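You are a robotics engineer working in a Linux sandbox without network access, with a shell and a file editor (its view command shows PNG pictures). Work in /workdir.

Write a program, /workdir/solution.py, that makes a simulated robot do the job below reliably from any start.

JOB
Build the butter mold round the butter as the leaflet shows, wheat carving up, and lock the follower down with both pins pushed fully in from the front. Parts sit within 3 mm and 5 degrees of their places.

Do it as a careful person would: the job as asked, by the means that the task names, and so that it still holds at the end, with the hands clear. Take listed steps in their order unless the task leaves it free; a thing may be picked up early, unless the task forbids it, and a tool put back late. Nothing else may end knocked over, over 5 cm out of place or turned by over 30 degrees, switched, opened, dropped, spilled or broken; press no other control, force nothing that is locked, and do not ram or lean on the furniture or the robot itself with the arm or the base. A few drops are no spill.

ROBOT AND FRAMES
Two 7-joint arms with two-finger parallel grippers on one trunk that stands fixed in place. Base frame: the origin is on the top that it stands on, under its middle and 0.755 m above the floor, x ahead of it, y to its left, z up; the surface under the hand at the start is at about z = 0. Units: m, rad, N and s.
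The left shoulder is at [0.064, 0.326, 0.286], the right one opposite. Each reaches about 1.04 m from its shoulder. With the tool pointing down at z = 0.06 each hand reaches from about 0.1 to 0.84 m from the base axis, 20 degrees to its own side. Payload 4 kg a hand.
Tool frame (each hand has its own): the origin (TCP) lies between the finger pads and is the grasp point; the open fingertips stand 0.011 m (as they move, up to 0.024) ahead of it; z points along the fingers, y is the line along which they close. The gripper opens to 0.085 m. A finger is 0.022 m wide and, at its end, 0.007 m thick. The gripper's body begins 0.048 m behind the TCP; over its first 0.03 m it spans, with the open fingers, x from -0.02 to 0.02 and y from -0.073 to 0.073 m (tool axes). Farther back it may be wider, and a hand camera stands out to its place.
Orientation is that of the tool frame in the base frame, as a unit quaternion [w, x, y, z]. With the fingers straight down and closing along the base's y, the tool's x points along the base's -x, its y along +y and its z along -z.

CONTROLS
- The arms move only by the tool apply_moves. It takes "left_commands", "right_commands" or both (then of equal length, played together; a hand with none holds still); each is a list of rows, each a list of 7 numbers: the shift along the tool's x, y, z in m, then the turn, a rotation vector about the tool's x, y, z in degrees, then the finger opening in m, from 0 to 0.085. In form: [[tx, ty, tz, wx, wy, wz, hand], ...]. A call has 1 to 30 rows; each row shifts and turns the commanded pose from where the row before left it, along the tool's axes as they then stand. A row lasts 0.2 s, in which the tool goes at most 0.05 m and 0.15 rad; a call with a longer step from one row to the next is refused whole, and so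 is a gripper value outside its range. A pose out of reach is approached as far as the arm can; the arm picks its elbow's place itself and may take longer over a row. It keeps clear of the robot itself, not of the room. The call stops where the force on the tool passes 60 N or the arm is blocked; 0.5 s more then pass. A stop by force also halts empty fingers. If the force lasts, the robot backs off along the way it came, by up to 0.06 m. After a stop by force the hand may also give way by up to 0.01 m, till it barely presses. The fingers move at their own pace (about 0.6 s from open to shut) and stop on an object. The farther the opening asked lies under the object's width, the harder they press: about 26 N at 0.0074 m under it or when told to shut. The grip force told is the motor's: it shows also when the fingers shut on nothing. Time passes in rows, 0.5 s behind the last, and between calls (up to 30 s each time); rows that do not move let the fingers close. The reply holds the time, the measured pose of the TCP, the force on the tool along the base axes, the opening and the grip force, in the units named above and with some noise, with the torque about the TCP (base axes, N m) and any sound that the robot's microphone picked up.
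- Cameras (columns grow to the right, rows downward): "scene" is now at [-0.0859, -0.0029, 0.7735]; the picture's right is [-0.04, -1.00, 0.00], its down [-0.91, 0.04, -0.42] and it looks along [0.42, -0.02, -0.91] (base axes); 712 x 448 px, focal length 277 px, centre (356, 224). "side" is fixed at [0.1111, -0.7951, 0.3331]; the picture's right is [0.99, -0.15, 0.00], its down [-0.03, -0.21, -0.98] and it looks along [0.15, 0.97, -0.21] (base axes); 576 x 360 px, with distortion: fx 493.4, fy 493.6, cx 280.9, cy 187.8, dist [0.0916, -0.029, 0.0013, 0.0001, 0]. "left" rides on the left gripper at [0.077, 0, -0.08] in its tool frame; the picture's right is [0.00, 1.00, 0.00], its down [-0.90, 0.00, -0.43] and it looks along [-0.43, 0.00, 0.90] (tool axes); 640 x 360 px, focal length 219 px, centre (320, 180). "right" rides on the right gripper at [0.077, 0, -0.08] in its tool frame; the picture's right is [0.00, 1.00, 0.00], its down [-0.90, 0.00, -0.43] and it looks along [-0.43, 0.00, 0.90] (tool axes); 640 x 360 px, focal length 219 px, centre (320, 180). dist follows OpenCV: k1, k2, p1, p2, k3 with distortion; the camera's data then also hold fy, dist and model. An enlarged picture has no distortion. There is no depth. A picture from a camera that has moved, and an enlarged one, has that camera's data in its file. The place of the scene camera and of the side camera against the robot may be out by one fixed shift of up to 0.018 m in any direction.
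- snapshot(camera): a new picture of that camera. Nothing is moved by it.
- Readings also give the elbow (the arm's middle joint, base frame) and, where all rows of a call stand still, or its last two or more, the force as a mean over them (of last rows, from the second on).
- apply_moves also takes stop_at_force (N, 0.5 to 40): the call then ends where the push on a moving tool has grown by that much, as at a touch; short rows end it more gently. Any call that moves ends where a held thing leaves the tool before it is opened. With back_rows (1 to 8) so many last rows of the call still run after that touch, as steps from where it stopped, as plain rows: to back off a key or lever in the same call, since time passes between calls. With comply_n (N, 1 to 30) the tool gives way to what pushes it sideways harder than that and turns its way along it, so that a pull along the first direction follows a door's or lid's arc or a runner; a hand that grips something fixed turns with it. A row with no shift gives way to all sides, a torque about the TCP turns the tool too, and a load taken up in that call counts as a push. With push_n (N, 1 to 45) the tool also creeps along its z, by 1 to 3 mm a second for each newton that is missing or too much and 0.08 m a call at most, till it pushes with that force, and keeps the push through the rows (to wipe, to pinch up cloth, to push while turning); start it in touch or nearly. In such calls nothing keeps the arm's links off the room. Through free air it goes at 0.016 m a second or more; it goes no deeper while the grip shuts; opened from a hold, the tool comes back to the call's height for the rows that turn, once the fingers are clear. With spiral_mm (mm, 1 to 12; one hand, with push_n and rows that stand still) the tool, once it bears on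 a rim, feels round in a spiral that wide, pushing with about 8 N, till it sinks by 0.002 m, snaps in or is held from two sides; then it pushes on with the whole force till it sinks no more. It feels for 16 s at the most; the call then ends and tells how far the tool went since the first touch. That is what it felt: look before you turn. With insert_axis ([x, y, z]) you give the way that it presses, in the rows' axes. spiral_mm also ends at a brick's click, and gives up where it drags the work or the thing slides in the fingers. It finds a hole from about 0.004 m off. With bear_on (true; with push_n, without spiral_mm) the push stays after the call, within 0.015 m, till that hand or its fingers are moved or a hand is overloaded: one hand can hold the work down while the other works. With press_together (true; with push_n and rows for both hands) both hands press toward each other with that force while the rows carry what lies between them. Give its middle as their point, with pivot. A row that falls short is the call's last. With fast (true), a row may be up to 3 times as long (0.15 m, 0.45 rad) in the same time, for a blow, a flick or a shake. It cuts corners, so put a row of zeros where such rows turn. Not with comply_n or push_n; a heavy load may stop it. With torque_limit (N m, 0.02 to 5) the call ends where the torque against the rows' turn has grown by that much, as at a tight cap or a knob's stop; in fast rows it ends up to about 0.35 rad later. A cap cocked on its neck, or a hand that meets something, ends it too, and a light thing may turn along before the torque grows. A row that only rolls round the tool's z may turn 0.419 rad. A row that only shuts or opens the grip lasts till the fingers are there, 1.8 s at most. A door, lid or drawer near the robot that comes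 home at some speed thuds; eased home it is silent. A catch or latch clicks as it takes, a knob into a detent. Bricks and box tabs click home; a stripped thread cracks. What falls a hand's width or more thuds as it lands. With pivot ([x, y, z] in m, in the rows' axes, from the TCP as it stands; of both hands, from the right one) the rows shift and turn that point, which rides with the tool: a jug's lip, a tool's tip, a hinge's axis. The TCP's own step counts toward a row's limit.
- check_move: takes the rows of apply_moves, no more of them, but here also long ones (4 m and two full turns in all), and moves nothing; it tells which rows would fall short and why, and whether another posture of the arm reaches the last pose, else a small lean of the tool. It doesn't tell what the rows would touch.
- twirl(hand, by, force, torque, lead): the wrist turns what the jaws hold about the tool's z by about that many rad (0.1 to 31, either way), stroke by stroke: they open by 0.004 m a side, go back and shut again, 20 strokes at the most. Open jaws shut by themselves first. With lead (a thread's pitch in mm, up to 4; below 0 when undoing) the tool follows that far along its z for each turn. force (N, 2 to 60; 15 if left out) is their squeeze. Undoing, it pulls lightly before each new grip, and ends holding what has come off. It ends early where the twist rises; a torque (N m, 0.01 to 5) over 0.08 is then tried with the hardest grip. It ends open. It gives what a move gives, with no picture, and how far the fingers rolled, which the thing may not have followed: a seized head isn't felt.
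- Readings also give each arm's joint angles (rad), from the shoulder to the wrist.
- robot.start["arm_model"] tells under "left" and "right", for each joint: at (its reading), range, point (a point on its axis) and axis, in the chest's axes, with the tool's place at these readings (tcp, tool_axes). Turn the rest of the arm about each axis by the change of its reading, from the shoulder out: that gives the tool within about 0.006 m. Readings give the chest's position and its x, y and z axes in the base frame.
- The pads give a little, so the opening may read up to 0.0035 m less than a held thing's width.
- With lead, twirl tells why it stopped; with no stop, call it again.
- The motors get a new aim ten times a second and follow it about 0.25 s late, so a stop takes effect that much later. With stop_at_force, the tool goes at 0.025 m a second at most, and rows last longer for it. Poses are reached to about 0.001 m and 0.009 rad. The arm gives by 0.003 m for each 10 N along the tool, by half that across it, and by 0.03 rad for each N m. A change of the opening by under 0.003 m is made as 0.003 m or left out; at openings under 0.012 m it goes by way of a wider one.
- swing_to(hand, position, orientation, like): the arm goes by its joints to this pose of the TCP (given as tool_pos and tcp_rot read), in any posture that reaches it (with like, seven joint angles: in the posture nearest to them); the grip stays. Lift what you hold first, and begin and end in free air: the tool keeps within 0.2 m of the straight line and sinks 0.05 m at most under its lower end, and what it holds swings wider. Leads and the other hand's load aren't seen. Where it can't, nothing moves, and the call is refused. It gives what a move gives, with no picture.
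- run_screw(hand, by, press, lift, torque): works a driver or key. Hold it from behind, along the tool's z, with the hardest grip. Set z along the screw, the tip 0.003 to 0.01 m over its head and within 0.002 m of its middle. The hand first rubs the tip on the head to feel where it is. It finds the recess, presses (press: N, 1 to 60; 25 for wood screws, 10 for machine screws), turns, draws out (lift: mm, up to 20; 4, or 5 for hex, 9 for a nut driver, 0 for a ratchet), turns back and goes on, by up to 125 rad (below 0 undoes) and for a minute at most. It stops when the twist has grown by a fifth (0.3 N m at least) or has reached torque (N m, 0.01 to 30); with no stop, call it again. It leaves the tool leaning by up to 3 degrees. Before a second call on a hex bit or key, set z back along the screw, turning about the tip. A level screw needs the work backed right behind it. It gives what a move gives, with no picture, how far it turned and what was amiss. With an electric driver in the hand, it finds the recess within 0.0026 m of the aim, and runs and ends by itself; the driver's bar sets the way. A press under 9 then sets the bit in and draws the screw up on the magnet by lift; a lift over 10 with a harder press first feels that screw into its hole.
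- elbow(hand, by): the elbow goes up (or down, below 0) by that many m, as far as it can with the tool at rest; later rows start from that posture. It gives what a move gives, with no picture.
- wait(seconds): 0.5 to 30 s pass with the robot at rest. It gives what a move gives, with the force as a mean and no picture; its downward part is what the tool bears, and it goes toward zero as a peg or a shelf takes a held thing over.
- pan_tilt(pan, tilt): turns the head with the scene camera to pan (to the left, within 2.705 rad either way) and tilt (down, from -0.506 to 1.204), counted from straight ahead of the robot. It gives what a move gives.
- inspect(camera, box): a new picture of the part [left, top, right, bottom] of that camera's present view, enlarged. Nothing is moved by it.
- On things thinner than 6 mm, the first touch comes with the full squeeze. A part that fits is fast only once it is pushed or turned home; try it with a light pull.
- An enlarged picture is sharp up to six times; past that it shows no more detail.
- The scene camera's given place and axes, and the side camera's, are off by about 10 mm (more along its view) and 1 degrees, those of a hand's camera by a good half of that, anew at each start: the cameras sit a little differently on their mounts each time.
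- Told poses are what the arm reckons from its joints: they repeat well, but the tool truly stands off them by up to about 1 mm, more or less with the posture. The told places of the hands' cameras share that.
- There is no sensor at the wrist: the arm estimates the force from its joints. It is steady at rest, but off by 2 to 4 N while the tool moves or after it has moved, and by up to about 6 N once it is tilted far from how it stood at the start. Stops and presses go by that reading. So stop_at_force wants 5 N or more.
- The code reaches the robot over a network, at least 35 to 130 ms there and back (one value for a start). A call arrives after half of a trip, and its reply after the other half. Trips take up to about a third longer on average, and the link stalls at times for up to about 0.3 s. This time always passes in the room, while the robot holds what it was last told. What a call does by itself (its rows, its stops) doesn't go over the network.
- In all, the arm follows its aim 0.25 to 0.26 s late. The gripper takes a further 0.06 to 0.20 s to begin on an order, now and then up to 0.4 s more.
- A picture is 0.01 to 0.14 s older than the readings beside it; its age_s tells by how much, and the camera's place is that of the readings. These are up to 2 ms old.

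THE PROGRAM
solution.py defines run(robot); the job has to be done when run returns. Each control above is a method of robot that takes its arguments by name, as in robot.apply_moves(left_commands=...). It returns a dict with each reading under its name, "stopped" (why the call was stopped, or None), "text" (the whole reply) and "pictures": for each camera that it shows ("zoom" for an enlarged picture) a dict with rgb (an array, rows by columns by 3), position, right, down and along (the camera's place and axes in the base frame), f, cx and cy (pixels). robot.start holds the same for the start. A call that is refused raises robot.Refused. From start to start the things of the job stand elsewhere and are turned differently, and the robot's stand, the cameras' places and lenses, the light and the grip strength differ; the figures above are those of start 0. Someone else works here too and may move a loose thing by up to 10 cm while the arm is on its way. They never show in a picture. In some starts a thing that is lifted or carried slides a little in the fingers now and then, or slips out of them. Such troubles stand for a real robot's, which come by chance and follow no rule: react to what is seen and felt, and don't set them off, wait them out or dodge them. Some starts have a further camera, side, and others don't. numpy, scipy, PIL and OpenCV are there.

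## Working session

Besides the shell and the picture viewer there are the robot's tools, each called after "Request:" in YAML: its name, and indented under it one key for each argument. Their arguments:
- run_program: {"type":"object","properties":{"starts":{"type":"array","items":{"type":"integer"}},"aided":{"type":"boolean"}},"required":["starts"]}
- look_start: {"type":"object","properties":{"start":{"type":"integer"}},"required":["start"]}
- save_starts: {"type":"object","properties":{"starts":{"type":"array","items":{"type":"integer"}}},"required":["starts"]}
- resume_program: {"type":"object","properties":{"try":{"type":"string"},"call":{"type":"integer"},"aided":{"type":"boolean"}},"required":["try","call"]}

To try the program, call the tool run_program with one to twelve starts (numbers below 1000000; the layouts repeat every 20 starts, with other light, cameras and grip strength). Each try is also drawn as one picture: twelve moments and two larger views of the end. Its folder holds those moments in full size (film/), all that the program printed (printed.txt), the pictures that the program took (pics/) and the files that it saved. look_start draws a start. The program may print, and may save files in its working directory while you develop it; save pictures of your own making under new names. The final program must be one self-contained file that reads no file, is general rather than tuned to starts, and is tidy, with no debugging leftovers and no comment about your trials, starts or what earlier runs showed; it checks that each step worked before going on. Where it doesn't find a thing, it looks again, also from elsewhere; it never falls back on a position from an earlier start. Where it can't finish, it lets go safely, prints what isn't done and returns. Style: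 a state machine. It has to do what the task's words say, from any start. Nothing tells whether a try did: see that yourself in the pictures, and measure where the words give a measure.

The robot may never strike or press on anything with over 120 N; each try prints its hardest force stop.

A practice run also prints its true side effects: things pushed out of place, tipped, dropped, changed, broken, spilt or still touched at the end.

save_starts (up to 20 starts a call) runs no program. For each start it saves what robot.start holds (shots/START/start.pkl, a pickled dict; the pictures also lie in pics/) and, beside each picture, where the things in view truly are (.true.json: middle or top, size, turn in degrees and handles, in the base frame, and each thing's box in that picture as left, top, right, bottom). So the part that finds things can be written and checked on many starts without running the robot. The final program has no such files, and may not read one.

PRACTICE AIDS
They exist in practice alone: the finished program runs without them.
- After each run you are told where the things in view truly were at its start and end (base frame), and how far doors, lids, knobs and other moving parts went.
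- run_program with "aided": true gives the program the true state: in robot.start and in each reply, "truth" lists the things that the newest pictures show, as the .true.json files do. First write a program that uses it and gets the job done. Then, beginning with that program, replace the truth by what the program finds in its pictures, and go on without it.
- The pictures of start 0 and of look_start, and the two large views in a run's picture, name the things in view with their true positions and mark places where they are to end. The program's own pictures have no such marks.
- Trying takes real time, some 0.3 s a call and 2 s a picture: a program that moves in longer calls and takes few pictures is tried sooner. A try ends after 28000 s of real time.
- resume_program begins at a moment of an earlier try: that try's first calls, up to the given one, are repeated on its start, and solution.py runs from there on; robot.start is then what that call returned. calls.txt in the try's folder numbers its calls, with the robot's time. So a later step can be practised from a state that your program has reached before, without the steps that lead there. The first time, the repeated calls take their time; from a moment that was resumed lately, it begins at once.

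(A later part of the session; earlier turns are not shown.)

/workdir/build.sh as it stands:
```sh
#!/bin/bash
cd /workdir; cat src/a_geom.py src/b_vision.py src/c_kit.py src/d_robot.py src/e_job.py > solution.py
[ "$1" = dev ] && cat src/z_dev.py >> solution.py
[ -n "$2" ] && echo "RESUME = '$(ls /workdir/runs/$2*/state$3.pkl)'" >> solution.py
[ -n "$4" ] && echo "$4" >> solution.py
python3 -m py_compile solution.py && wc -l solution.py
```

```bash
cd /workdir; sed -n '/^find_part.*the back wall/,/^find_part.*follower/p' runs/052_start512/log.txt | sed 's/  */ /g; s/\[ /[/g' | cut -c1-170 | grep -v "approach\|search\|take"; echo;  sed -n '/^find_part.*the back wall/,/^find_part.*follower/p' runs/052_start516/log.txt | sed 's/  */ /g; s/\[ /[/g' | cut -c1-170 | grep -v "approach\|search\|take" | tail -32
```

```text
find_part #215 t=346.4 real=374 the back wall 
plan_grasp #219 t=357.0 real=381 
 move left True off [0.1 -0. 0.7] 0.3 [-1.3, -0.7, 0.8] 
 move left True off [-0.2 -0.4 0.8] 0.4 [-1.4, -0.7, -0.1] 
carry #228 t=375.9 real=399 (0.0122, 39.0)
insert #232 t=382.5 real=405 (0.0122, 38.9)
 [43] measure_mold mold 0.92 [264.6 29.1 37.8] [-0.1 -0.1 0. ] err [-0.4 -0.9 -0.2] (true yaw -90.0 tilt 0)
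 [44] measure_hold side wall 0.89 [0.68, 0.85, 0.94] [297.4 29.5 136. ] [89.8 -0.1 -0.6] err [-0.9 -0.5 1. ] (true yaw -90.0 tilt 0)
 [45] measure_mold mold 0.91 [264.5 29.3 37.8] [-0.1 -0. -0. ] err [-0.5 -0.7 -0.2] (true yaw -90.0 tilt 0)
 [46] measure_hold side wall 0.89 [0.7, 0.88, 0.93] [298.2 29.1 105.9] [89.8 -0. 0.1] err [-0.8 -0.9 0.9] (true yaw -90.0 tilt 0)
 #241 apply_moves stopped: stopped in row 8 (left hand): the force on the tool changed by as much as was asked; the comman
 move left False off [-0.4 -0. 10.2] 0.4 [-0.4, 0.0, -0.8] 
 move left True off [-0.1 -0.8 -0.1] 0.5 [-0.7, -1.1, -1.7] 
 #243 apply_moves stopped: stopped in row 5 (left hand): the force on the tool changed by as much as was asked; the comman
 move left False off [0.1 -0.6 4.3] 0.3 [-0.9, 0.0, 0.7] 
let_go #243 t=401.3 real=428 
check #245 t=403.6 real=430 
 [47] measure_mold mold 0.88 [264.3 29.6 38.2] [-0.1 -0. -0. ] err [-0.7 -0.4 0.2] (true yaw -90.0 tilt 0)
 [48] check side wall 0.96 [0.96, 0.95, 0.98] [298.4 29.1 30.5] [89.8 0. -0.1] err [-0.7 0.1 0.5] (true yaw -90.0 tilt 0)
find_part #250 t=405.3 real=434 the front wall 
plan_grasp #254 t=416.4 real=441 
 move right True off [0.5 0.2 -0.5] 0.2 [-2.1, 1.4, 0.6] 
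 move right True off [0.2 0.2 -0.5] 0.2 [-0.4, -0.1, 0.9] 
carry #263 t=434.6 real=457 (0.0122, 39.2)
insert #267 t=441.0 real=464 (0.0122, 38.5)
 [52] measure_mold mold 0.85 [265. 28.2 38.4] [-0.3 -0. -0. ] err [0.1 -1.8 0.4] (true yaw -90.0 tilt 0)
 [53] measure_hold side wall 0.90 [0.88, 0.91, 0.9] [230.8 29.7 137.1] [-90.2 -0. -0.1] err [-0.1 -1.3 1.1] (true yaw -90.0 tilt 0)
 [54] measure_mold mold 0.90 [265.2 28.2 38.3] [-0.4 -0. -0. ] err [0.2 -1.8 0.3] (true yaw -90.0 tilt 0)
 [55] measure_hold side wall 0.92 [0.88, 0.94, 0.93] [231.4 28.2 106.5] [-90.2 0. -0.1] err [0.5 -1.8 1.5] (true yaw -90.0 tilt 0)
 #275 apply_moves stopped: stopped in row 26 (right hand): the force on the tool changed by as much as was asked; the comm
 move right False off [0.5 0.3 35.9] 0.4 [-2.0, -0.8, -0.1] 
 move right True off [0.7 -0.2 0. ] 0.3 [-1.3, -2.2, -1.1] 
 #277 apply_moves stopped: stopped in row 18 (right hand): the force on the tool changed by as much as was asked; the comm
 move right False off [0.2 -0.2 3.8] 0.1 [-1.8, 0.2, 2.9] 
let_go #277 t=459.9 real=488 
check #279 t=462.4 real=490 
 [56] measure_mold mold 0.84 [265.2 28.3 38.3] [-0.3 0. -0. ] err [0.2 -1.7 0.3] (true yaw -90.0 tilt 0)
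 [57] check side wall 0.96 [0.82, 0.71, 0.98] [231.6 28.6 30.5] [-90.2 0.1 0.1] err [0.6 -1.5 0.5] (true yaw -90.0 tilt 0)
find_part #284 t=463.8 real=494 the follower 

 [52] check side wall 0.96 [0.92, 0.97, 0.98] [297.5 -71.8 30.2] [-90.1 -0. -0. ] err [-1.5 -0.7 0.2] (true yaw -90.0 tilt 0)
find_part #298 t=508.8 real=530 the front wall 
plan_grasp #302 t=520.7 real=536 
 move right True off [0.5 -0.4 -1. ] 0.4 [1.4, 1.5, -0.3] 
 move right True off [0.3 -0.1 -0.6] 0.4 [1.5, 2.1, -0.9] 
carry #311 t=539.8 real=557 (0.0121, 22.8)
insert #315 t=547.0 real=562 (0.0121, 23.0)
 [56] measure_mold mold 0.87 [263.6 -71.9 37.8] [-0.1 0.1 -0. ] err [-1.4 -1.9 -0.2] (true yaw -90.0 tilt 0)
 [57] measure_hold side wall 0.89 [0.72, 0.92, 0.89] [229.8 -72. 134.9] [-90.4 -0.2 0.2] err [-1.3 -1.8 -0.1] (true yaw -90.0 tilt 0)
 [58] measure_mold mold 0.92 [263.8 -71.3 37.9] [-0.1 0.1 -0.1] err [-1.2 -1.3 -0.1] (true yaw -90.0 tilt 0)
 [59] measure_hold side wall 0.91 [0.86, 0.89, 0.93] [230.1 -71.1 105.6] [-89.9 0.1 0. ] err [-1. -1.2 0.6] (true yaw -90.0 tilt 0)
 #324 apply_moves stopped: stopped in row 10 (right hand): the force on the tool changed by as much as was asked; the comm
 move right False off [0.1 0.4 6.3] 0.4 [1.3, 1.6, -0.4] 
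 move right True off [0.1 -0.2 1.7] 0.2 [1.1, 2.1, 3.9] 
 #326 apply_moves stopped: stopped in row 3 (right hand): the force on the tool changed by as much as was asked; the comma
 move right False off [0.1 -0.3 6. ] 0.2 [1.6, 2.6, -0.6] 
 move right False off [0.1 1. 2. ] 0.3 [0.7, 2.4, 4.2] 
 #328 apply_moves stopped: stopped in row 3 (right hand): the force on the tool changed by as much as was asked; the comma
 move right False off [0.2 1. 6. ] 0.3 [0.4, 1.2, 0.8] 
 move right False off [-0.2 0.9 1.8] 0.3 [0.9, 1.6, 4.3] 
 #330 apply_moves stopped: stopped in row 3 (right hand): the force on the tool changed by as much as was asked; the comma
 move right False off [-0.1 0.9 5.8] 0.3 [1.3, 0.1, 0.9] 
 [60] measure_mold mold 0.91 [263.6 -71.4 37.9] [-0.2 0.1 -0.1] err [-1.5 -1.4 -0.1] (true yaw -90.0 tilt 0)
 [61] measure_hold side wall 0.89 [0.73, 0.9, 0.91] [229.1 -71.7 103.5] [-90.1 0.2 -0.2] err [-0.8 -1.8 -0.5] (true yaw -90.0 tilt 0)
 [62] measure_hold side wall 0.89 [0.73, 0.9, 0.92] [229.1 -71.7 103.5] [-90.1 0.2 -0.2] err [-0.8 -1.8 -0.5] (true yaw -90.0 tilt 0)
 #336 apply_moves stopped: stopped in row 10 (right hand): the force on the tool changed by as much as was asked; the comm
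 move right False off [-0. -0.4 2.8] 0.2 [0.8, 1.2, -1.5] 
let_go #336 t=593.5 real=617 
check #338 t=595.9 real=618 
 [63] measure_mold mold 0.87 [263.7 -71.5 38.2] [-0.1 0.1 -0.1] err [-1.3 -1.5 0.2] (true yaw -90.0 tilt 0)
 [64] check side wall 0.94 [0.9, 0.93, 0.96] [229.7 -71.3 30.1] [-90.1 -0.1 0.2] err [-1.4 -1.3 0.1] (true yaw -90.0 tilt 0)
find_part #343 t=597.3 real=622 the follower 
```

```bash
cd /workdir; cat h7.py; for r in runs/052_*; do echo $r $(ls $r/state* | sed 's/.*state//; s/.pkl//' | sort -n); done; sed -n 1,12p runs/052_start609/calls.txt | cut -c1-150
```

```text
def HOOK(job, spy):
    for name in ('lower', 'slide_in'):
        def low(start, end, lower=getattr(job, name)):
            d = MISS[STEPS.index(job.step)].pop(0) if MISS.get(STEPS.index(job.step)) else None
            off = np.eye(4)
            if d:
                c = shift(*end[:3, 3]); off = shift(d[0] * MM, d[1] * MM) @ c @ turn('z', d[2]) @ inv(c)
                log('SABOTAGE miss', d); job.grasp.arm.travel(off @ start)
            ok = lower(off @ start, off @ end); log('lower', ok); return ok
        setattr(job, name, low)
runs/052_start501 34 63 96 131 231 264 297 333 381 430
runs/052_start512 34 63 95 127 215 250 284 320 369 417
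runs/052_start516 34 63 95 161 265 298 343 379 427 476
runs/052_start609 34 63 95 127 228 261 294 330 378 426
runs/052_start610 34 64 96 129 209 242 275 313 362 437
runs/052_start613 35 65 97 130 197 230 263 299 348 408
1 1.2 s pan_tilt
2 1.3 s snapshot
3 7.9 s apply_moves
4 10.3 s apply_moves
5 16.9 s apply_moves
6 19.3 s apply_moves
7 19.4 s inspect
8 31.0 s apply_moves
9 31.1 s snapshot
10 36.9 s apply_moves
11 37.0 s snapshot
12 41.6 s apply_moves
```

```bash
cd /workdir; ./build.sh dev 052_start609 228 "UNTIL=6
MISS={4:[(0,2.0,0)],5:[(0,-2.4,0)]}
$(cat h7.py)"; sed -n 226,230p runs/052_start609/calls.txt
```

```text
1979 solution.py
226 380.4 s snapshot
227 380.7 s inspect
228 380.8 s inspect
229 384.1 s apply_moves
230 390.1 s apply_moves
```

Request:
resume_program:
  try: "052_start609"
  call: 228
  aided: true

```text
start 609: the program ran to its end; ended at 542 s after 87 calls; force stops 0; side effects: none; picture: runs/053_start609/film.png
truly, at the start (base frame, m): carved wheat block middle [0.198, 0.259, 0.018], turned 76.0 degrees; short end wall middle [0.355, 0.265, 0.046], turned 0.0 degrees; long side wall middle [0.33, -0.235, 0.046], turned -90.0 degrees; locking pin middle [0.236, -0.19, 0.03], turned -90.0 degrees; short end wall middle [0.355, 0.2, 0.046], turned 0.0 degrees; long side wall middle [0.395, -0.235, 0.046], turned -90.0 degrees; locking pin middle [0.236, -0.265, 0.03], turned -90.0 degrees; worked butter middle [0.388, 0.045, 0.023], turned -90.0 degrees; follower middle [0.3, 0.135, 0.039], turned 0.0 degrees; soapstone slab middle [0.265, -0.02, 0.028], turned -90.0 degrees; butter making board middle [0.3, -0.02, 0.017], turned -90.0 degrees; leaflet middle [0.665, 0.05, 0.133], turned -90.0 degrees;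 dinner candle middle [0.683, 0.387, 0.238], turned 100.0 degrees
truly, at the end (base frame, m): carved wheat block middle [0.265, -0.021, 0.044], turned 90.0 degrees; short end wall middle [0.265, 0.037, 0.064], turned 0.0 degrees; long side wall middle [0.299, -0.02, 0.064], turned -90.0 degrees; locking pin middle [0.236, -0.19, 0.03], turned -90.0 degrees; short end wall middle [0.265, -0.077, 0.064], turned 0.0 degrees; long side wall middle [0.231, -0.02, 0.064], turned -90.0 degrees; locking pin middle [0.236, -0.265, 0.03], turned -90.0 degrees; worked butter middle [0.266, -0.021, 0.061], turned -90.0 degrees; follower middle [0.3, 0.135, 0.039], turned 0.0 degrees; soapstone slab middle [0.265, -0.02, 0.028], turned -90.0 degrees; butter making board middle [0.3, -0.02, 0.017], turned -90.0 degrees; dinner candle middle [0.683, 0.387, 0.238], turned 100.0 degrees; leaflet middle [0.665, 0.05, 0.133], turned -90.0 degrees
truly, parts that move: serving turntable turns from 0 (shut) to 360 (open) degrees: -0 at the start, -0 to -0 on the way, -0 at the end
{'find_part': 2, 'approach': 2, 'carry': 2, 'dropped': 0, 'put_back': 0, 'push_pin': 0, 'hand_over': 0, 'survey': 0} 164
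```

```bash
cd /workdir && cat build.sh && wc -l src/*.py && ./build.sh && awk 'length>120 {print FILENAME": "FNR": "length}' solution.py && wc -l solution.py && ls runs | tail -20
```

```text
#!/bin/bash
cd /workdir; cat src/a_geom.py src/b_vision.py src/c_kit.py src/d_robot.py src/e_job.py > solution.py
[ "$1" = dev ] && cat src/z_dev.py >> solution.py
[ -n "$2" ] && echo "RESUME = '$(ls /workdir/runs/$2*/state$3.pkl)'" >> solution.py
[ -n "$4" ] && echo "$4" >> solution.py
python3 -m py_compile solution.py && wc -l solution.py
  259 src/a_geom.py
  262 src/b_vision.py
  135 src/c_kit.py
  258 src/d_robot.py
  923 src/e_job.py
  129 src/z_dev.py
 1966 total
1837 solution.py
solution.py: 1236: 124
1837 solution.py
050_start519
051_start600
051_start601
051_start602
051_start603
051_start604
051_start606
051_start608
051_start609
051_start610
051_start611
051_start612
051_start613
052_start501
052_start512
052_start516
052_start609
052_start610
052_start613
053_start609
```

```bash
cd /workdir && cat src/e_job.py
```

```text
# ---------------------------------------------------------------- finding things

WORK_MIDDLE, WORK_EXTENT = (0.28, 0.0), (0.22, 0.47)
SURE = 0.5              # the belief from which a thing counts as seen
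LOOSE = spread(8, 8, 8, 6, 6, 6)
FIXED = np.zeros(6)


@dataclass(eq=False)
class Part:
    kind: Kind
    pose: np.ndarray
    surveyed: bool = False

    @property
    def solid(self):
        return self.pose, self.kind.shape.bulk

    @property
    def corners(self):
        return apply(self.pose, self.kind.shape.corners)

    @property
    def extent(self):
        return np.array([self.corners.min(0), self.corners.max(0)])

    @property
    def middle(self):
        return self.extent.mean(0)

    def in_sight(self, view, solids):
        return view.shows(apply(self.pose, self.kind.shape.core), solids).mean() > 0.5

    def sunk_in(self, solids):
        """Whether much of the part would lie within other things."""
        points = apply(self.pose, self.kind.shape.core[::9])
        return np.mean([clearance(point[None], solids) < 0 for point in points]) >= 0.2

    def covers(self, other):
        """Whether the other's middle lies on this part, as seen from above."""
        return clearance(np.array([[*other.middle[:2], self.middle[2]]]), [self.solid]) < 10 * MM


def around(points, margin):
    """The corners of a box that holds the points with a margin."""
    return cloud(np.stack([points.min(0) - margin, points.max(0) + margin], -1)[None], 10.0)


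def levelled(pose, height):
    """The pose set upright at a height, with its x turned away from the robot."""
    yaw = np.degrees(np.arctan2(pose[1, 0], pose[0, 0]))
    return shift(*pose[:2, 3], height) @ turn('z', (yaw + 90) % 180 - 90)


def best_fit(kind, guesses, views, doubt, reach, solids=(), rating=belief):
    """Fit a part from each guess; gives the belief and the pose of the best fit."""
    poses = [fit(kind.shape, guess, views, doubt, reach, solids) for guess in guesses]
    return surest((rating(kind.shape, kind.tint, pose, views, solids), pose) for pose in poses)


def surest(fits):
    return max(fits, key=lambda found: found[0])


def loose_fit(kind, guesses, views, doubt, reach, solids):
    """The best fit of a part that lies about."""
    sure, pose = best_fit(kind, guesses, views, doubt, reach, solids, lone_belief)
    return sure, rolled_level(pose) if kind is PIN else pose


def staying_level(pose, any_height):
    """The doubt about a part that lies level like this."""
    plumb = np.abs(pose[2, :3]) > 0.5
    return LOOSE * np.r_[~plumb | any_height, plumb]


def righted(kind, pose):
    """The pose tipped about the part's middle until one of its axes stands plumb."""
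    axis = pose[:3, np.abs(pose[2, :3]).argmax()]
    tipping = np.cross(axis * np.sign(axis[2]), UP)
    middle = shift(*Part(kind, pose).middle)
    return middle @ twist(np.r_[0, 0, 0, unit(tipping) * np.arcsin(np.linalg.norm(tipping))]) @ inv(middle) @ pose


def resting_fit(kind, guesses, views, reach, solids):
    """Fit a part from nearby. A small tilt hardly shows, so it counts as level unless a tilt fits clearly better."""
    if kind is PIN:
        return loose_fit(kind, guesses, views, LOOSE, reach, solids)
    upright = [righted(kind, guess) for guess in guesses]
    level = surest(loose_fit(kind, [pose], views, staying_level(pose, True), reach, solids) for pose in upright)
    leaning = [*guesses, *(level[1] @ turn(axis, degrees) for degrees in (10, -10) for axis in 'xy')]
    tilted = loose_fit(kind, leaning, views, LOOSE, reach, solids)
    clearly = tilted[0] > level[0] + 0.04 and apart(tilted[1], righted(kind, tilted[1]))[1] > 6.5
    return tilted if clearly else level


def held_fit(kind, pose, tool, views, solids):
    """Fit a part that may have slid in the fingers, or tipped between them."""
    def tipped(pivot, axes, most, step):
        turns = [turn(axis, degrees) for axis in axes for degrees in range(-most, most + 1, step)]
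        return [pose @ pivot @ tipping @ inv(pivot) for tipping in turns]

    slid = [shift(z=-slide * MM) @ pose for slide in range(-4, 29, 4)]
    slid += [shift(*side * MM * tool[:3, 0]) @ pose for side in (5, -5)]
    if kind is PIN:
        from_side = len(views) > 1
        guesses = tipped(shift(kind.grip.offsets[0] * MM), 'y', 32, 4) + slid if from_side else slid
        views = [view.yellows(kind.tint) for view in views]
        return best_fit(kind, guesses, views, spread(3, 1, 4, 0, 5 * from_side, 1), 4 * MM, solids)
    if kind is FOLLOWER:
        guesses = tipped(shift(z=43 * MM), 'xy', 24, 6) + slid
        return best_fit(kind, guesses, views, spread(2, 2, 4, 4, 4, 4), 4 * MM, solids)
    doubt = spread(3, 0.5, 4, 0.5, 4, 0.5)
    sure, found = best_fit(kind, [pose], views, doubt, 4 * MM, solids)
    if sure < 0.8 or apart(found, pose)[0] > 2 * MM:
        sure, found = best_fit(kind, slid, views, doubt, 4 * MM, solids)
    if sure < 0.7:
        guesses = [found, *tipped(shift(*apply(inv(pose) @ tool, [0, 0, 0.011])), 'y', 88, 8)]
        sure, found = best_fit(kind, guesses, views, doubt, 4 * MM, solids)
    return sure, found


def seated_fit(kind, goal, others, views, doubt, solids):
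    """Fit a part at its goal or at other likely poses; a pin, anywhere on its way in."""
    if kind is PIN:
        others, doubt = [goal @ shift(-out * MM) for out in range(4, 45, 4)], spread(4, 1, 1, 0, 1, 1)
    return best_fit(kind, [goal, *others], views, doubt, 3.5 * MM, solids)


def blank(kind, pose, views, solids):
    """Whether the part is the block, and its upper face lacks the wheat: dark marks that lie askew to the grain."""
    if kind is not BLOCK:
        return False
    face = apply(pose, np.stack(np.meshgrid(np.arange(-38, 39), np.arange(-17, 18), [12]), -1)[:, :, 0] * MM)
    marks = []
    for view in views:
        light = np.log(view.sample(view.project(face)).mean(-1) + 0.02).astype(np.float32)
        dark = cv2.morphologyEx(light, cv2.MORPH_BLACKHAT, np.ones((1, 9)))
        marks += list(dark.ravel()[view.shows(face.reshape(-1, 3), [*solids, (pose, BLOCK_SHAPE.boxes)])] > 0.1)
    return len(marks) > 500 and np.mean(marks) < 0.1


def free_fit(kind, near, views, slab, solids):
    """Fit a part that may lie any way up, at a pose or somewhere near it."""
    def evidence(found):
        return found[0] * sum(len(view.outline(kind.shape, found[1], solids)[0]) for view in views) ** 0.5

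    guesses = [Part(kind, near)]
    for pose in hunt(kind.shape, kind.tint, views, guesses[0].middle, apply(slab, BOARD_CORNERS), solids):
        part = Part(kind, pose)
        if len(guesses) < 9 and all(cdist(part.corners, other.corners).min(1).max() > 9 * MM for other in guesses):
            guesses += [part, Part(kind, flipped(kind, pose))]
    for view in views[:2]:
        level = search(kind, view, guesses[0].middle, (0.12, 0.12), [BOARD_TOP, 0.0], solids, 2)
        guesses += [Part(kind, pose) for _, pose in level[:2]]
    sure, pose = max((loose_fit(kind, [part.pose], views, LOOSE, 7 * MM, solids) for part in guesses), key=evidence)
    if kind in (BLOCK, BUTTER) and pose[2, 2] < 0:
        pose = flipped(kind, pose)
    return sure, flipped(kind, pose) if blank(kind, pose, views, solids) else pose


def search(kind, view, middle, extent, grounds, solids=(), count=5):
    """Parts of a kind lying around a middle, on one of the ground heights: (belief, pose), the surest first.

    The first way to lie, on the first ground, is how the parts come; the others count for less.
    """
    found = []
    for unusual, (ground, rest) in enumerate(itertools.product(grounds, kind.rests)):
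        for place in spot(view, rest.plan, ground + rest.top, kind.tint, middle, extent, count):
            guesses = [place @ shift(z=ground) @ pose for pose in rest.poses]
            doubt = LOOSE if kind is SLAB else staying_level(guesses[0], False)
            sure, pose = loose_fit(kind, guesses, [view], doubt, 6 * MM, solids)
            if sure > SURE and not Part(kind, pose).sunk_in(solids):
                found.append((0.8 * sure if unusual else sure, pose))
    return sorted(found, key=lambda item: -item[0])


def sight_slab(view, middle, extent):
    """The slab's pose as a camera sees it that may sit nearer or further off than told; None if it isn't seen."""
    found = []
    for error in (0, 12, -12, 24, -24, 36, -36):
        found += search(SLAB, view, middle, extent, [BOARD_TOP + error * MM], count=3)
        if found and surest(found)[0] > 0.8:
            break
    return surest(found)[1] if found else None


def hand_eye(views, sightings):
    """A camera's correction on its mount, and the slab's pose, from the slab as seen in each view."""
    def unpack(values):
        return twist(values[:6]), levelled(sightings[0], SLAB_TOP) @ twist([*values[6:8], 0, 0, 0, values[8]])

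    def misses(values):
        mount, slab = unpack(values)
        seen = [untwist(inv(slab) @ view.pose @ mount @ inv(view.pose) @ pose) for view, pose in zip(views, sightings)]
        return np.r_[np.ravel(seen / spread(1, 1, 1, 1, 1, 0.5)), values[:6] / spread(6, 6, 12, 1, 1, 1)]

    return unpack(least_squares(misses, np.zeros(9), loss='soft_l1').x)


# ---------------------------------------------------------------- the job

@dataclass(eq=False)
class Grasp:
    cost: float
    name: tuple             # tells this way of taking the part from the others
    arm: Arm
    grip: Grip
    variant: np.ndarray     # the turn of the part that leaves its look unchanged, under which it is taken
    hold: np.ndarray        # the tool's pose in the part's axes
    back: np.ndarray        # the side from which the tool comes, in the part's axes
    place: np.ndarray       # where the part is let go, in the slab's axes


def choices(kind):
    """The turns under which a part may be taken, and the hand's leans and yaws on it; each with its cost."""
    if kind is PIN:
        turns = [(lean, yaw, abs(lean) * 0.015 + (yaw == 0) * 0.4) for lean in (0, 20, 35, 45, -20) for yaw in (180, 0)]
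        return [(turn('x', roll), abs(roll) * 0.015) for roll in (0, 25, -25)], turns
    turns = [(lean, 0, abs(lean) * 0.03) for lean in (0, 20, -20, 35, -35)]
    return [(np.eye(4), 0), (HALF_TURN, 0)], turns + [(0, 90, 0.18)] * (kind is FOLLOWER)


class GiveUp(Exception):
    pass


class Job:
    """The state machine: each state is a method that returns the next state."""

    TRIES = 12

    def __init__(self, robot):
        self.rig = Rig(robot)
        self.slab = None            # the pose of the slab's top
        self.placed = {}            # the steps done: their parts' poses in the slab's axes
        self.mold = SLAB            # the look of the slab with these parts
        self.loose = []             # the parts known to lie about
        self.stands = []            # the emptied racks and cradles
        self.mistaken = []          # what looked like a part from afar only
        self.rechecked = []         # the steps that were gone back to
        self.step = self.part = self.grasp = self.holding = None
        self.tries, self.failed_grasps = 0, []

    def run(self):
        state = self.prepare
        try:
            while state:
                state = state()
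        except (GiveUp, self.rig.robot.Refused) as reason:
            self.give_up(reason)

    # ------------------------------------------------------------ what is where

    def parts(self):
        """Everything known to stand there, but for the part at hand."""
        built = [Part(step.kind, self.slab @ pose) for step, pose in self.placed.items()]
        return [Part(SLAB, self.slab), *built, *(part for part in self.loose if part is not self.part)]

    def solids(self):
        return [part.solid for part in self.parts()]

    def obstacles(self):
        return [*self.solids(), *self.stands, (shift(self.slab[0, 3]), FENCE)]

    def skyline(self, start, end, margin=0.13):
        """The height of the tallest thing near the way from one pose to another."""
        way = np.linspace(start[:2, 3], end[:2, 3], 20)
        corners = np.vstack([part.corners for part in [*self.parts(), *self.loose]])
        near = np.linalg.norm(corners[:, None, :2] - way, axis=-1).min(1) < margin
        return corners[near, 2].max(initial=SLAB_TOP)

    def way(self, start, end, hanging=0.025):
        """Waypoints over everything, for a tool with something hanging that far below it."""
        return route(start, end, self.skyline(start, end) + hanging + 0.03)

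    def park(self, *arms):
        for arm in arms:
            arm.park(self.skyline(arm.aim, arm.parking) + 0.06 if self.slab is not None else 0.3)

    def work_area(self):
        return around(np.array([[*WORK_MIDDLE, 0.04]]), np.array([*WORK_EXTENT, 0.04]))

    def other_views(self):
        """Pictures from elsewhere, for when the scene camera doesn't show a thing."""
        yield self.rig.scene.look()
        for arm in self.rig.arms:
            for x, y in ((0.26, 0.26), (0.30, 0.05), (0.24, -0.16)):
                tool = shift(x, y * arm.side, 0.24) @ turn('z', 180) @ DOWN
                if arm.reaches(*route(arm.aim, tool, 0.24)):
                    arm.travel(*route(arm.aim, tool, 0.24))
                    yield arm.camera.look()
            self.park(arm)

    def before_mold(self):
        """The solids that may hide some of the mold."""
        return [part.solid for part in {*self.loose, self.part} if part]

    def measure_mold(self, view):
        """Follow the mold, which stands loose, in a picture of the working hand. Tells whether it was seen."""
        doubt, solids = spread(3, 3, 0.7, 0.1, 0.1, 1), self.before_mold()
        sure, pose = best_fit(self.mold, [self.slab], [view], doubt, 5 * MM, solids)
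        if sure < 0.7:
            for _, found in search(self.mold, view, self.slab[:3, 3], (0.12, 0.12), [BOARD_TOP], solids)[:1]:
                sure, pose = best_fit(self.mold, [self.slab, levelled(found, SLAB_TOP)], [view], doubt, 5 * MM, solids)
        if sure > SURE:
            self.slab = pose
        return sure > SURE

    def align(self, view):
        """Correct a picture's pose by the mold in it. Tells whether the mold is where it was."""
        fit(self.mold.shape, self.slab, [view], FIXED, 4 * MM, self.before_mold(), spread(2, 2, 2, 0.15, 0.15, 0.15))
        return support(self.mold.shape, self.slab, [view], self.before_mold()) > 0.6

    def all_views(self, arm):
        """The mold and the part at hand, seen by the working hand, from the side by the other, and by the head."""
        own = arm.camera.look()
        self.measure_mold(own)
        corners = np.vstack([Part(SLAB, self.slab).corners, around(self.part.corners, 0.01)])
        return [own, *filter(self.align, [camera.look(corners) for camera in (self.rig.other(arm).camera, self.rig.scene)])]

    def watch(self, arm):
        """Bring a hand to where its camera looks at the mold from the side."""
        middle = self.slab[:3, 3] + [-0.03 if self.step.kind is PIN else 0, 0, 0.05]
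< truncated lines 327-618 >
...    return self.grasp_failed(arm.touching)
        solids, planned = self.solids(), part.pose
        first = arm.camera.look(around(part.corners, 0.03))
        sure, pose = resting_fit(kind, [planned], [first], 8 * MM, solids)
        found = [] if part.surveyed else search(kind, first, part.middle, (0.03, 0.03), [BOARD_TOP, 0.0], solids, 3)
        if found and found[0][0] > sure + 0.01:
            sure, pose = found[0][0], nearest_twin(kind, found[0][1], planned)
        if sure < SURE:
            return self.survey
        part.pose = pose
        if apart(part.pose, planned)[0] > 0.025 or apart(part.pose, planned)[1] > 25:
            return self.plan_grasp
        overs = [self.taking(back) for back in self.standoff() + np.linspace(0, 0.06, 7)]
        over = next((tool for tool in overs if self.hand_room(tool) > 4 * MM), overs[-1])
        if arm.travel(at_height(over, max(arm.aim[2, 3], over[2, 3])), step=0.02):
            arm.move(over, step=0.005, guard=10)
        if apart(arm.pose, over)[0] > 4 * MM:
            return self.grasp_failed(arm.touching)
        second = arm.camera.look(around(part.corners, 0.012))
        guesses = [shift(*depth * MM * unit(first.eye - part.middle)) @ part.pose for depth in (0, 5, -5, 10, -10)]
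        _, pose = resting_fit(kind, guesses, [first, second], 4 * MM, solids)
        if belief(kind.shape, kind.tint, pose, [second], solids) < SURE or blank(kind, pose, [first, second], solids):
            return self.survey
        part.pose = pose
        return self.take

    def standoff(self):
        """How far back on its way the fingertips are well clear of the part at hand."""
        grasp = self.grasp
        tips = apply(grasp.hold, [0, 0, fingertip(grasp.grip.opening)])
        return max(((self.step.kind.shape.corners - tips) @ grasp.back).max() + 0.012, 0.02)

    def grasp_failed(self, touched=True):
        self.failed_grasps.append(self.grasp.name)
        return self.survey if touched else self.plan_grasp

    def take(self):
        arm, part, kind = self.grasp.arm, self.part, self.step.kind
        over, tool = self.taking(self.standoff()), self.taking()
        if self.hand_room(tool) < -1.5 * MM:
            return self.plan_grasp
        if not arm.move(over, tool, step=0.005, guard=7):
            arm.move(over)
            return self.grasp_failed()
        sure, pose = best_fit(kind, [part.pose], [arm.camera.look()], spread(4, 4, 1, 1, 1, 3), 5 * MM, self.solids())
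        if sure < 0.7 * SURE or apart(pose, part.pose)[0] > 4 * MM:
            arm.move(over)
            return self.survey
        if kind is BUTTER:
            arm.pinch(kind.grip.width)
        else:
            arm.grip(0.0)
        if not self.holds():
            arm.grip(self.grasp.grip.opening)
            arm.move(over)
            return self.grasp_failed()
        if kind.stand is not None and self.tries == 1:
            self.stands.append((part.pose, kind.stand))
        self.loose.remove(part)
        self.holding, self.mistaken = tool, []
        return self.carry

    def holds(self):
        return self.grasp.arm.holds(self.grasp.grip.width)

    def hand_over(self):
        """Take the part from the hand that holds it out, in the grip for putting it in."""
        given, giver, taker = self.grasp, self.grasp.arm, self.rig.other(self.grasp.arm)
        self.part.pose = giver.pose @ inv(given.hold)
        grasps = self.grasps([taker], self.step.kind.grip, giver.solids[:1])
        if self.choose(grasps, lambda: [self.taking(0.09), self.taking()]) and self.close_in(giver):
            giver.grip(given.grip.opening)
            giver.move(giver.aim @ shift(z=-0.06), step=0.015)
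            giver.travel(giver.parking)
            self.holding = self.slab @ SPARE_PLACE @ self.grasp.hold
            return self.carry
        taker.travel(taker.aim @ shift(z=-0.07), taker.parking)
        self.grasp = given
        return self.put_back if self.holds() else self.dropped

    def close_in(self, giver):
        """Look at the part in the giver's hand, and grip it. Tells whether the other hand has it."""
        arm, part, views = self.grasp.arm, self.part, [giver.camera.look()]
        for back in (0.09, self.standoff()):
            if not arm.travel(self.taking(back), opening=self.grasp.grip.opening):
                return False
            views.append(arm.camera.look(around(part.corners, 0.02)))
            guesses = [part.pose, *(part.pose @ turn(axis, degrees) for axis in 'xyz' for degrees in (6, -6))]
            sure, part.pose = best_fit(part.kind, guesses, views, LOOSE, 6 * MM)
            if sure < SURE:
                return False
        if not arm.move(self.taking(self.standoff()), self.taking(), step=0.005, guard=7):
            return False
        arm.grip(0.0)
        if not self.holds():
            arm.grip(self.grasp.grip.opening)
        return self.holds()

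    # ------------------------------------------------------------ states: putting it in

    def carry(self):
        arm = self.grasp.arm
        arm.move(shift(z=0.015) @ arm.aim, step=0.008)
        for _ in range(2):
            way = self.carrying(arm.aim)
            if not self.holds() or arm.travel(*way) or apart(arm.pose, way[-1])[0] < 0.02:
                break
            arm.rise(way[0][2, 3])
        if not self.holds():
            return self.dropped
        if apart(arm.pose, way[-1])[0] > 0.03:
            return self.put_back
        if self.handing():
            return self.hand_over
        self.watch(self.rig.other(arm))
        return self.insert

    def dropped(self):
        print(f'{self.step.name} slipped out of the fingers; looking for it')
        arm, self.holding = self.grasp.arm, None
        self.part.pose = arm.pose @ inv(self.grasp.hold)
        arm.move(shift(z=0.03) @ arm.aim, opening=self.grasp.grip.opening)
        return self.check if np.linalg.norm((self.part.pose - self.slab)[:2, 3]) < 0.07 else self.survey

    def measure_hold(self):
        """See how the part sits in the fingers, where it may have slid. Tells whether it was seen."""
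        arm, kind, needed = self.grasp.arm, self.step.kind, SURE
        if kind is BUTTER:      # its soft outline fits wrong poses fairly well, too
            kind, needed = replace(kind, shape=butter_shape(arm.width / MM)), 0.65
        self.part.pose = arm.pose @ inv(self.grasp.hold)
        sure, pose = held_fit(kind, self.part.pose, arm.pose, self.all_views(arm), self.solids())
        if sure > needed:
            self.part.pose, self.grasp.hold = pose, inv(pose) @ arm.pose
        return sure > needed

    def insert(self):
        arm, kind = self.grasp.arm, self.step.kind
        for attempt in range(5):
            if not self.holds():
                return self.dropped
            if not self.measure_hold():
                arm.travel(shift(z=0.01) @ arm.aim)
                continue
            start, end = self.lining_up()
            if self.hand_room(end) < -4 * MM or apart(arm.aim, start)[1] > 35:
                break
            if attempt == 0 or apart(arm.aim, start)[0] > 4 * MM:
                arm.travel(at_height(start, max(start[2, 3], arm.aim[2, 3])), start, step=0.015)
                if not (self.holds() and self.measure_hold()):
                    continue
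                start, end = self.lining_up()
            if (self.slide_in if kind in (FOLLOWER, PIN) else self.lower)(start, end) or not self.holds():
                return self.let_go
            arm.travel(start, step=0.01)
        return self.put_back

    def lower(self, start, end):
        """Lower the part gently; a wall that meets a rim feels round for its groove. Tells whether it got there."""
        arm, kind = self.grasp.arm, self.step.kind
        seat = shift(z=-kind.press) @ end
        arm.move(shift(z=-0.003) @ start, seat, step=0.002, guard=7)
        for radius in (1.5, 2.0, 2.5) if kind in (SHORT, LONG) else ():
            if apart(arm.pose, end)[0] < 2 * MM or not self.holds():
                break
            bearing = at_height(end, arm.pose[2, 3] - 2 * MM)
            around_it = [shift(*point) @ bearing for point in circle(np.zeros(3), UP, radius * MM, 10)]
            arm.move(bearing, *around_it, *around_it[1:], bearing, guard=16)
            arm.move(seat, step=0.002, guard=7)
        return apart(arm.pose, end)[0] < 2.5 * MM

    def slide_in(self, start, end):
        """Slide in a part that would tip in the fingers at a rim with hardly any force, looking at it on the way."""
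        arm, hold, way = self.grasp.arm, self.grasp.hold, unit(end[:3, 3] - start[:3, 3])
        arm.move(shift(*0.003 * way) @ start, shift(*0.018 * way) @ start, step=0.002, guard=7)
        if self.rig.readings['stopped'] or not self.measure_hold() or apart(hold, self.grasp.hold)[1] > 4:
            return False
        arm.move(shift(z=-self.step.kind.press) @ end, step=0.003, guard=7)
        return apart(arm.pose, end)[0] < 2.5 * MM

    def put_back(self):
        """Return the part to where it was taken, to take it anew."""
        arm = self.grasp.arm
        self.failed_grasps.append(self.grasp.name)
        arm.travel(*self.way(arm.aim, shift(z=0.04) @ self.holding, 0.09))
        arm.move(self.holding, step=0.005, guard=7)
        arm.grip(self.grasp.grip.opening)
        self.part.pose, self.holding = arm.pose @ inv(self.grasp.hold), None
        return self.survey

    def let_go(self):
        arm, kind = self.grasp.arm, self.step.kind
        self.part.pose = arm.pose @ inv(self.grasp.hold)
        arm.grip(self.grasp.grip.opening)
        self.holding = None
        if kind is PIN:
            arm.move(self.slab @ shift(-0.022) @ inv(self.slab) @ arm.aim, step=0.01)
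        arm.move(shift(z=0.02) @ arm.aim, step=0.008)
        return self.check

    def check(self):
        """See whether the part that was let go sits in its place; where it doesn't show, look from other sides."""
        arm, kind = self.grasp.arm, self.step.kind
        for _ in self.overlook(arm):
            views = self.all_views(arm)
            goal = nearest_twin(kind, self.slab @ self.step.place, self.part.pose)
            others = [self.part.pose, shift(z=4 * MM) @ goal, shift(z=8 * MM) @ goal]
            sure, pose = seated_fit(kind, goal, others, views, spread(3, 3, 3, 3, 3, 3), self.solids())
            if sure > SURE:
                break
        else:
            return self.survey
        self.part.pose = flipped(kind, pose) if blank(kind, pose, views[:1], self.solids()) else pose
        return self.judge() or self.survey

    def judge(self):
        """The next state, if the part at hand sits in its place or is a pin that sticks out of it."""
        kind, pose = self.step.kind, self.part.pose
        goal = nearest_twin(kind, self.slab @ self.step.place, pose)
        out = -(inv(goal) @ pose)[0, 3]
        if kind is PIN and 1.2 * MM < out < 60 * MM:
            distance, angle = apart(goal @ shift(-out), pose)
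            return self.push_pin if distance < 5 * MM and angle < 8 else None
        distance, angle = apart(goal, pose)
        if distance < 2.5 * MM and angle < 4:
            self.placed[self.step] = inv(self.slab) @ pose
            self.mold = mold_of(self.placed)
            return self.next_step
        return None

    def push_pin(self):
        """Push the pin home with the side of the shut fingers."""
        self.count_try()
        home = self.slab @ self.step.place
        out = (inv(home) @ self.part.pose)[0, 3]
        worker = self.grasp.arm
        for arm, yaw in itertools.product((worker, self.rig.other(worker)), (180, 0)):
            if arm is not self.grasp.arm:
                self.park(worker, arm)
                self.grasp.arm = arm
            fingers = shift(-0.054 - 0.011, 0, fingertip(0.0) - 0.007) @ turn('z', yaw) @ DOWN
            behind, end = home @ shift(out - 0.010) @ fingers, home @ shift(2.5 * MM) @ fingers
            over = at_height(behind, 0.17)
            there = self.way(arm.aim, over) if arm is not worker else [at_height(arm.aim, 0.17), over]
            if arm.reaches(*there, behind, end):
                arm.travel(*there, opening=0.0)
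                if arm.travel(behind, step=0.02):
                    arm.move(end, step=0.0015, guard=6)
                arm.move(behind, over, step=0.02)
                arm.grip(0.03)
                self.watch(self.rig.other(arm))
                return self.check
        raise GiveUp(f'{self.step.name} is out of reach for pushing')

    # ------------------------------------------------------------ states: ending

    def finish(self):
        self.park(*self.rig.arms)
        if self.back_to_displaced():
            return self.check
        print('The mold is built and both pins are in.')
        return None

    def back_to_displaced(self):
        """With the hands clear, look at the walls, follower and pins; go back to the step of one that has moved."""
        view = self.rig.scene.look(around(Part(SLAB, self.slab).corners, 0.05))
        self.align(view)
        built = {step: Part(step.kind, self.slab @ pose) for step, pose in self.placed.items()}
        for step, part in built.items():
            if step.kind in (BLOCK, BUTTER) or self.rechecked.count(step) > 1:
                continue
            solids = [Part(SLAB, self.slab).solid, *(other.solid for other in built.values() if other is not part)]
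            sure, pose = seated_fit(step.kind, part.pose, [], [view], spread(2, 2, 1, 1, 1, 1), solids)
            if sure < SURE or apart(pose, part.pose)[0] > 2.5 * MM:
                del self.placed[step]
                self.step, self.part, self.tries, self.mold = step, part, 0, mold_of(self.placed)
                self.rechecked.append(step)
                return True
        return False

    def give_up(self, reason):
        try:
            if self.holding is not None:
                self.put_back()
            self.park(*self.rig.arms)
        except self.rig.robot.Refused:
            print('The arms could not be moved aside.')
        print(f'Stopped: {reason}. Not done:', ', '.join(step.name for step in STEPS if step not in self.placed))


def rolled_level(pose):
    """The pose of a round thing, rolled about its x so that its y lies level."""
    return pose @ turn('x', np.degrees(np.arctan2(-pose[2, 1], pose[2, 2])))


def flipped(kind, pose):
    """The pose turned upside down, end over end, with the body of the part staying in its place."""
    return pose @ shift(z=10 * MM if kind is FOLLOWER else Part(kind, np.eye(4)).extent[:, 2].sum()) @ turn('y', 180)


def nearest_twin(kind, pose, other):
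    """Of the poses under which a part looks the same, the one nearest to another."""
    return pose if kind is PIN else min((pose, pose @ HALF_TURN), key=lambda twin: apart(twin, other)[1])


def run(robot):
    Job(robot).run()
```

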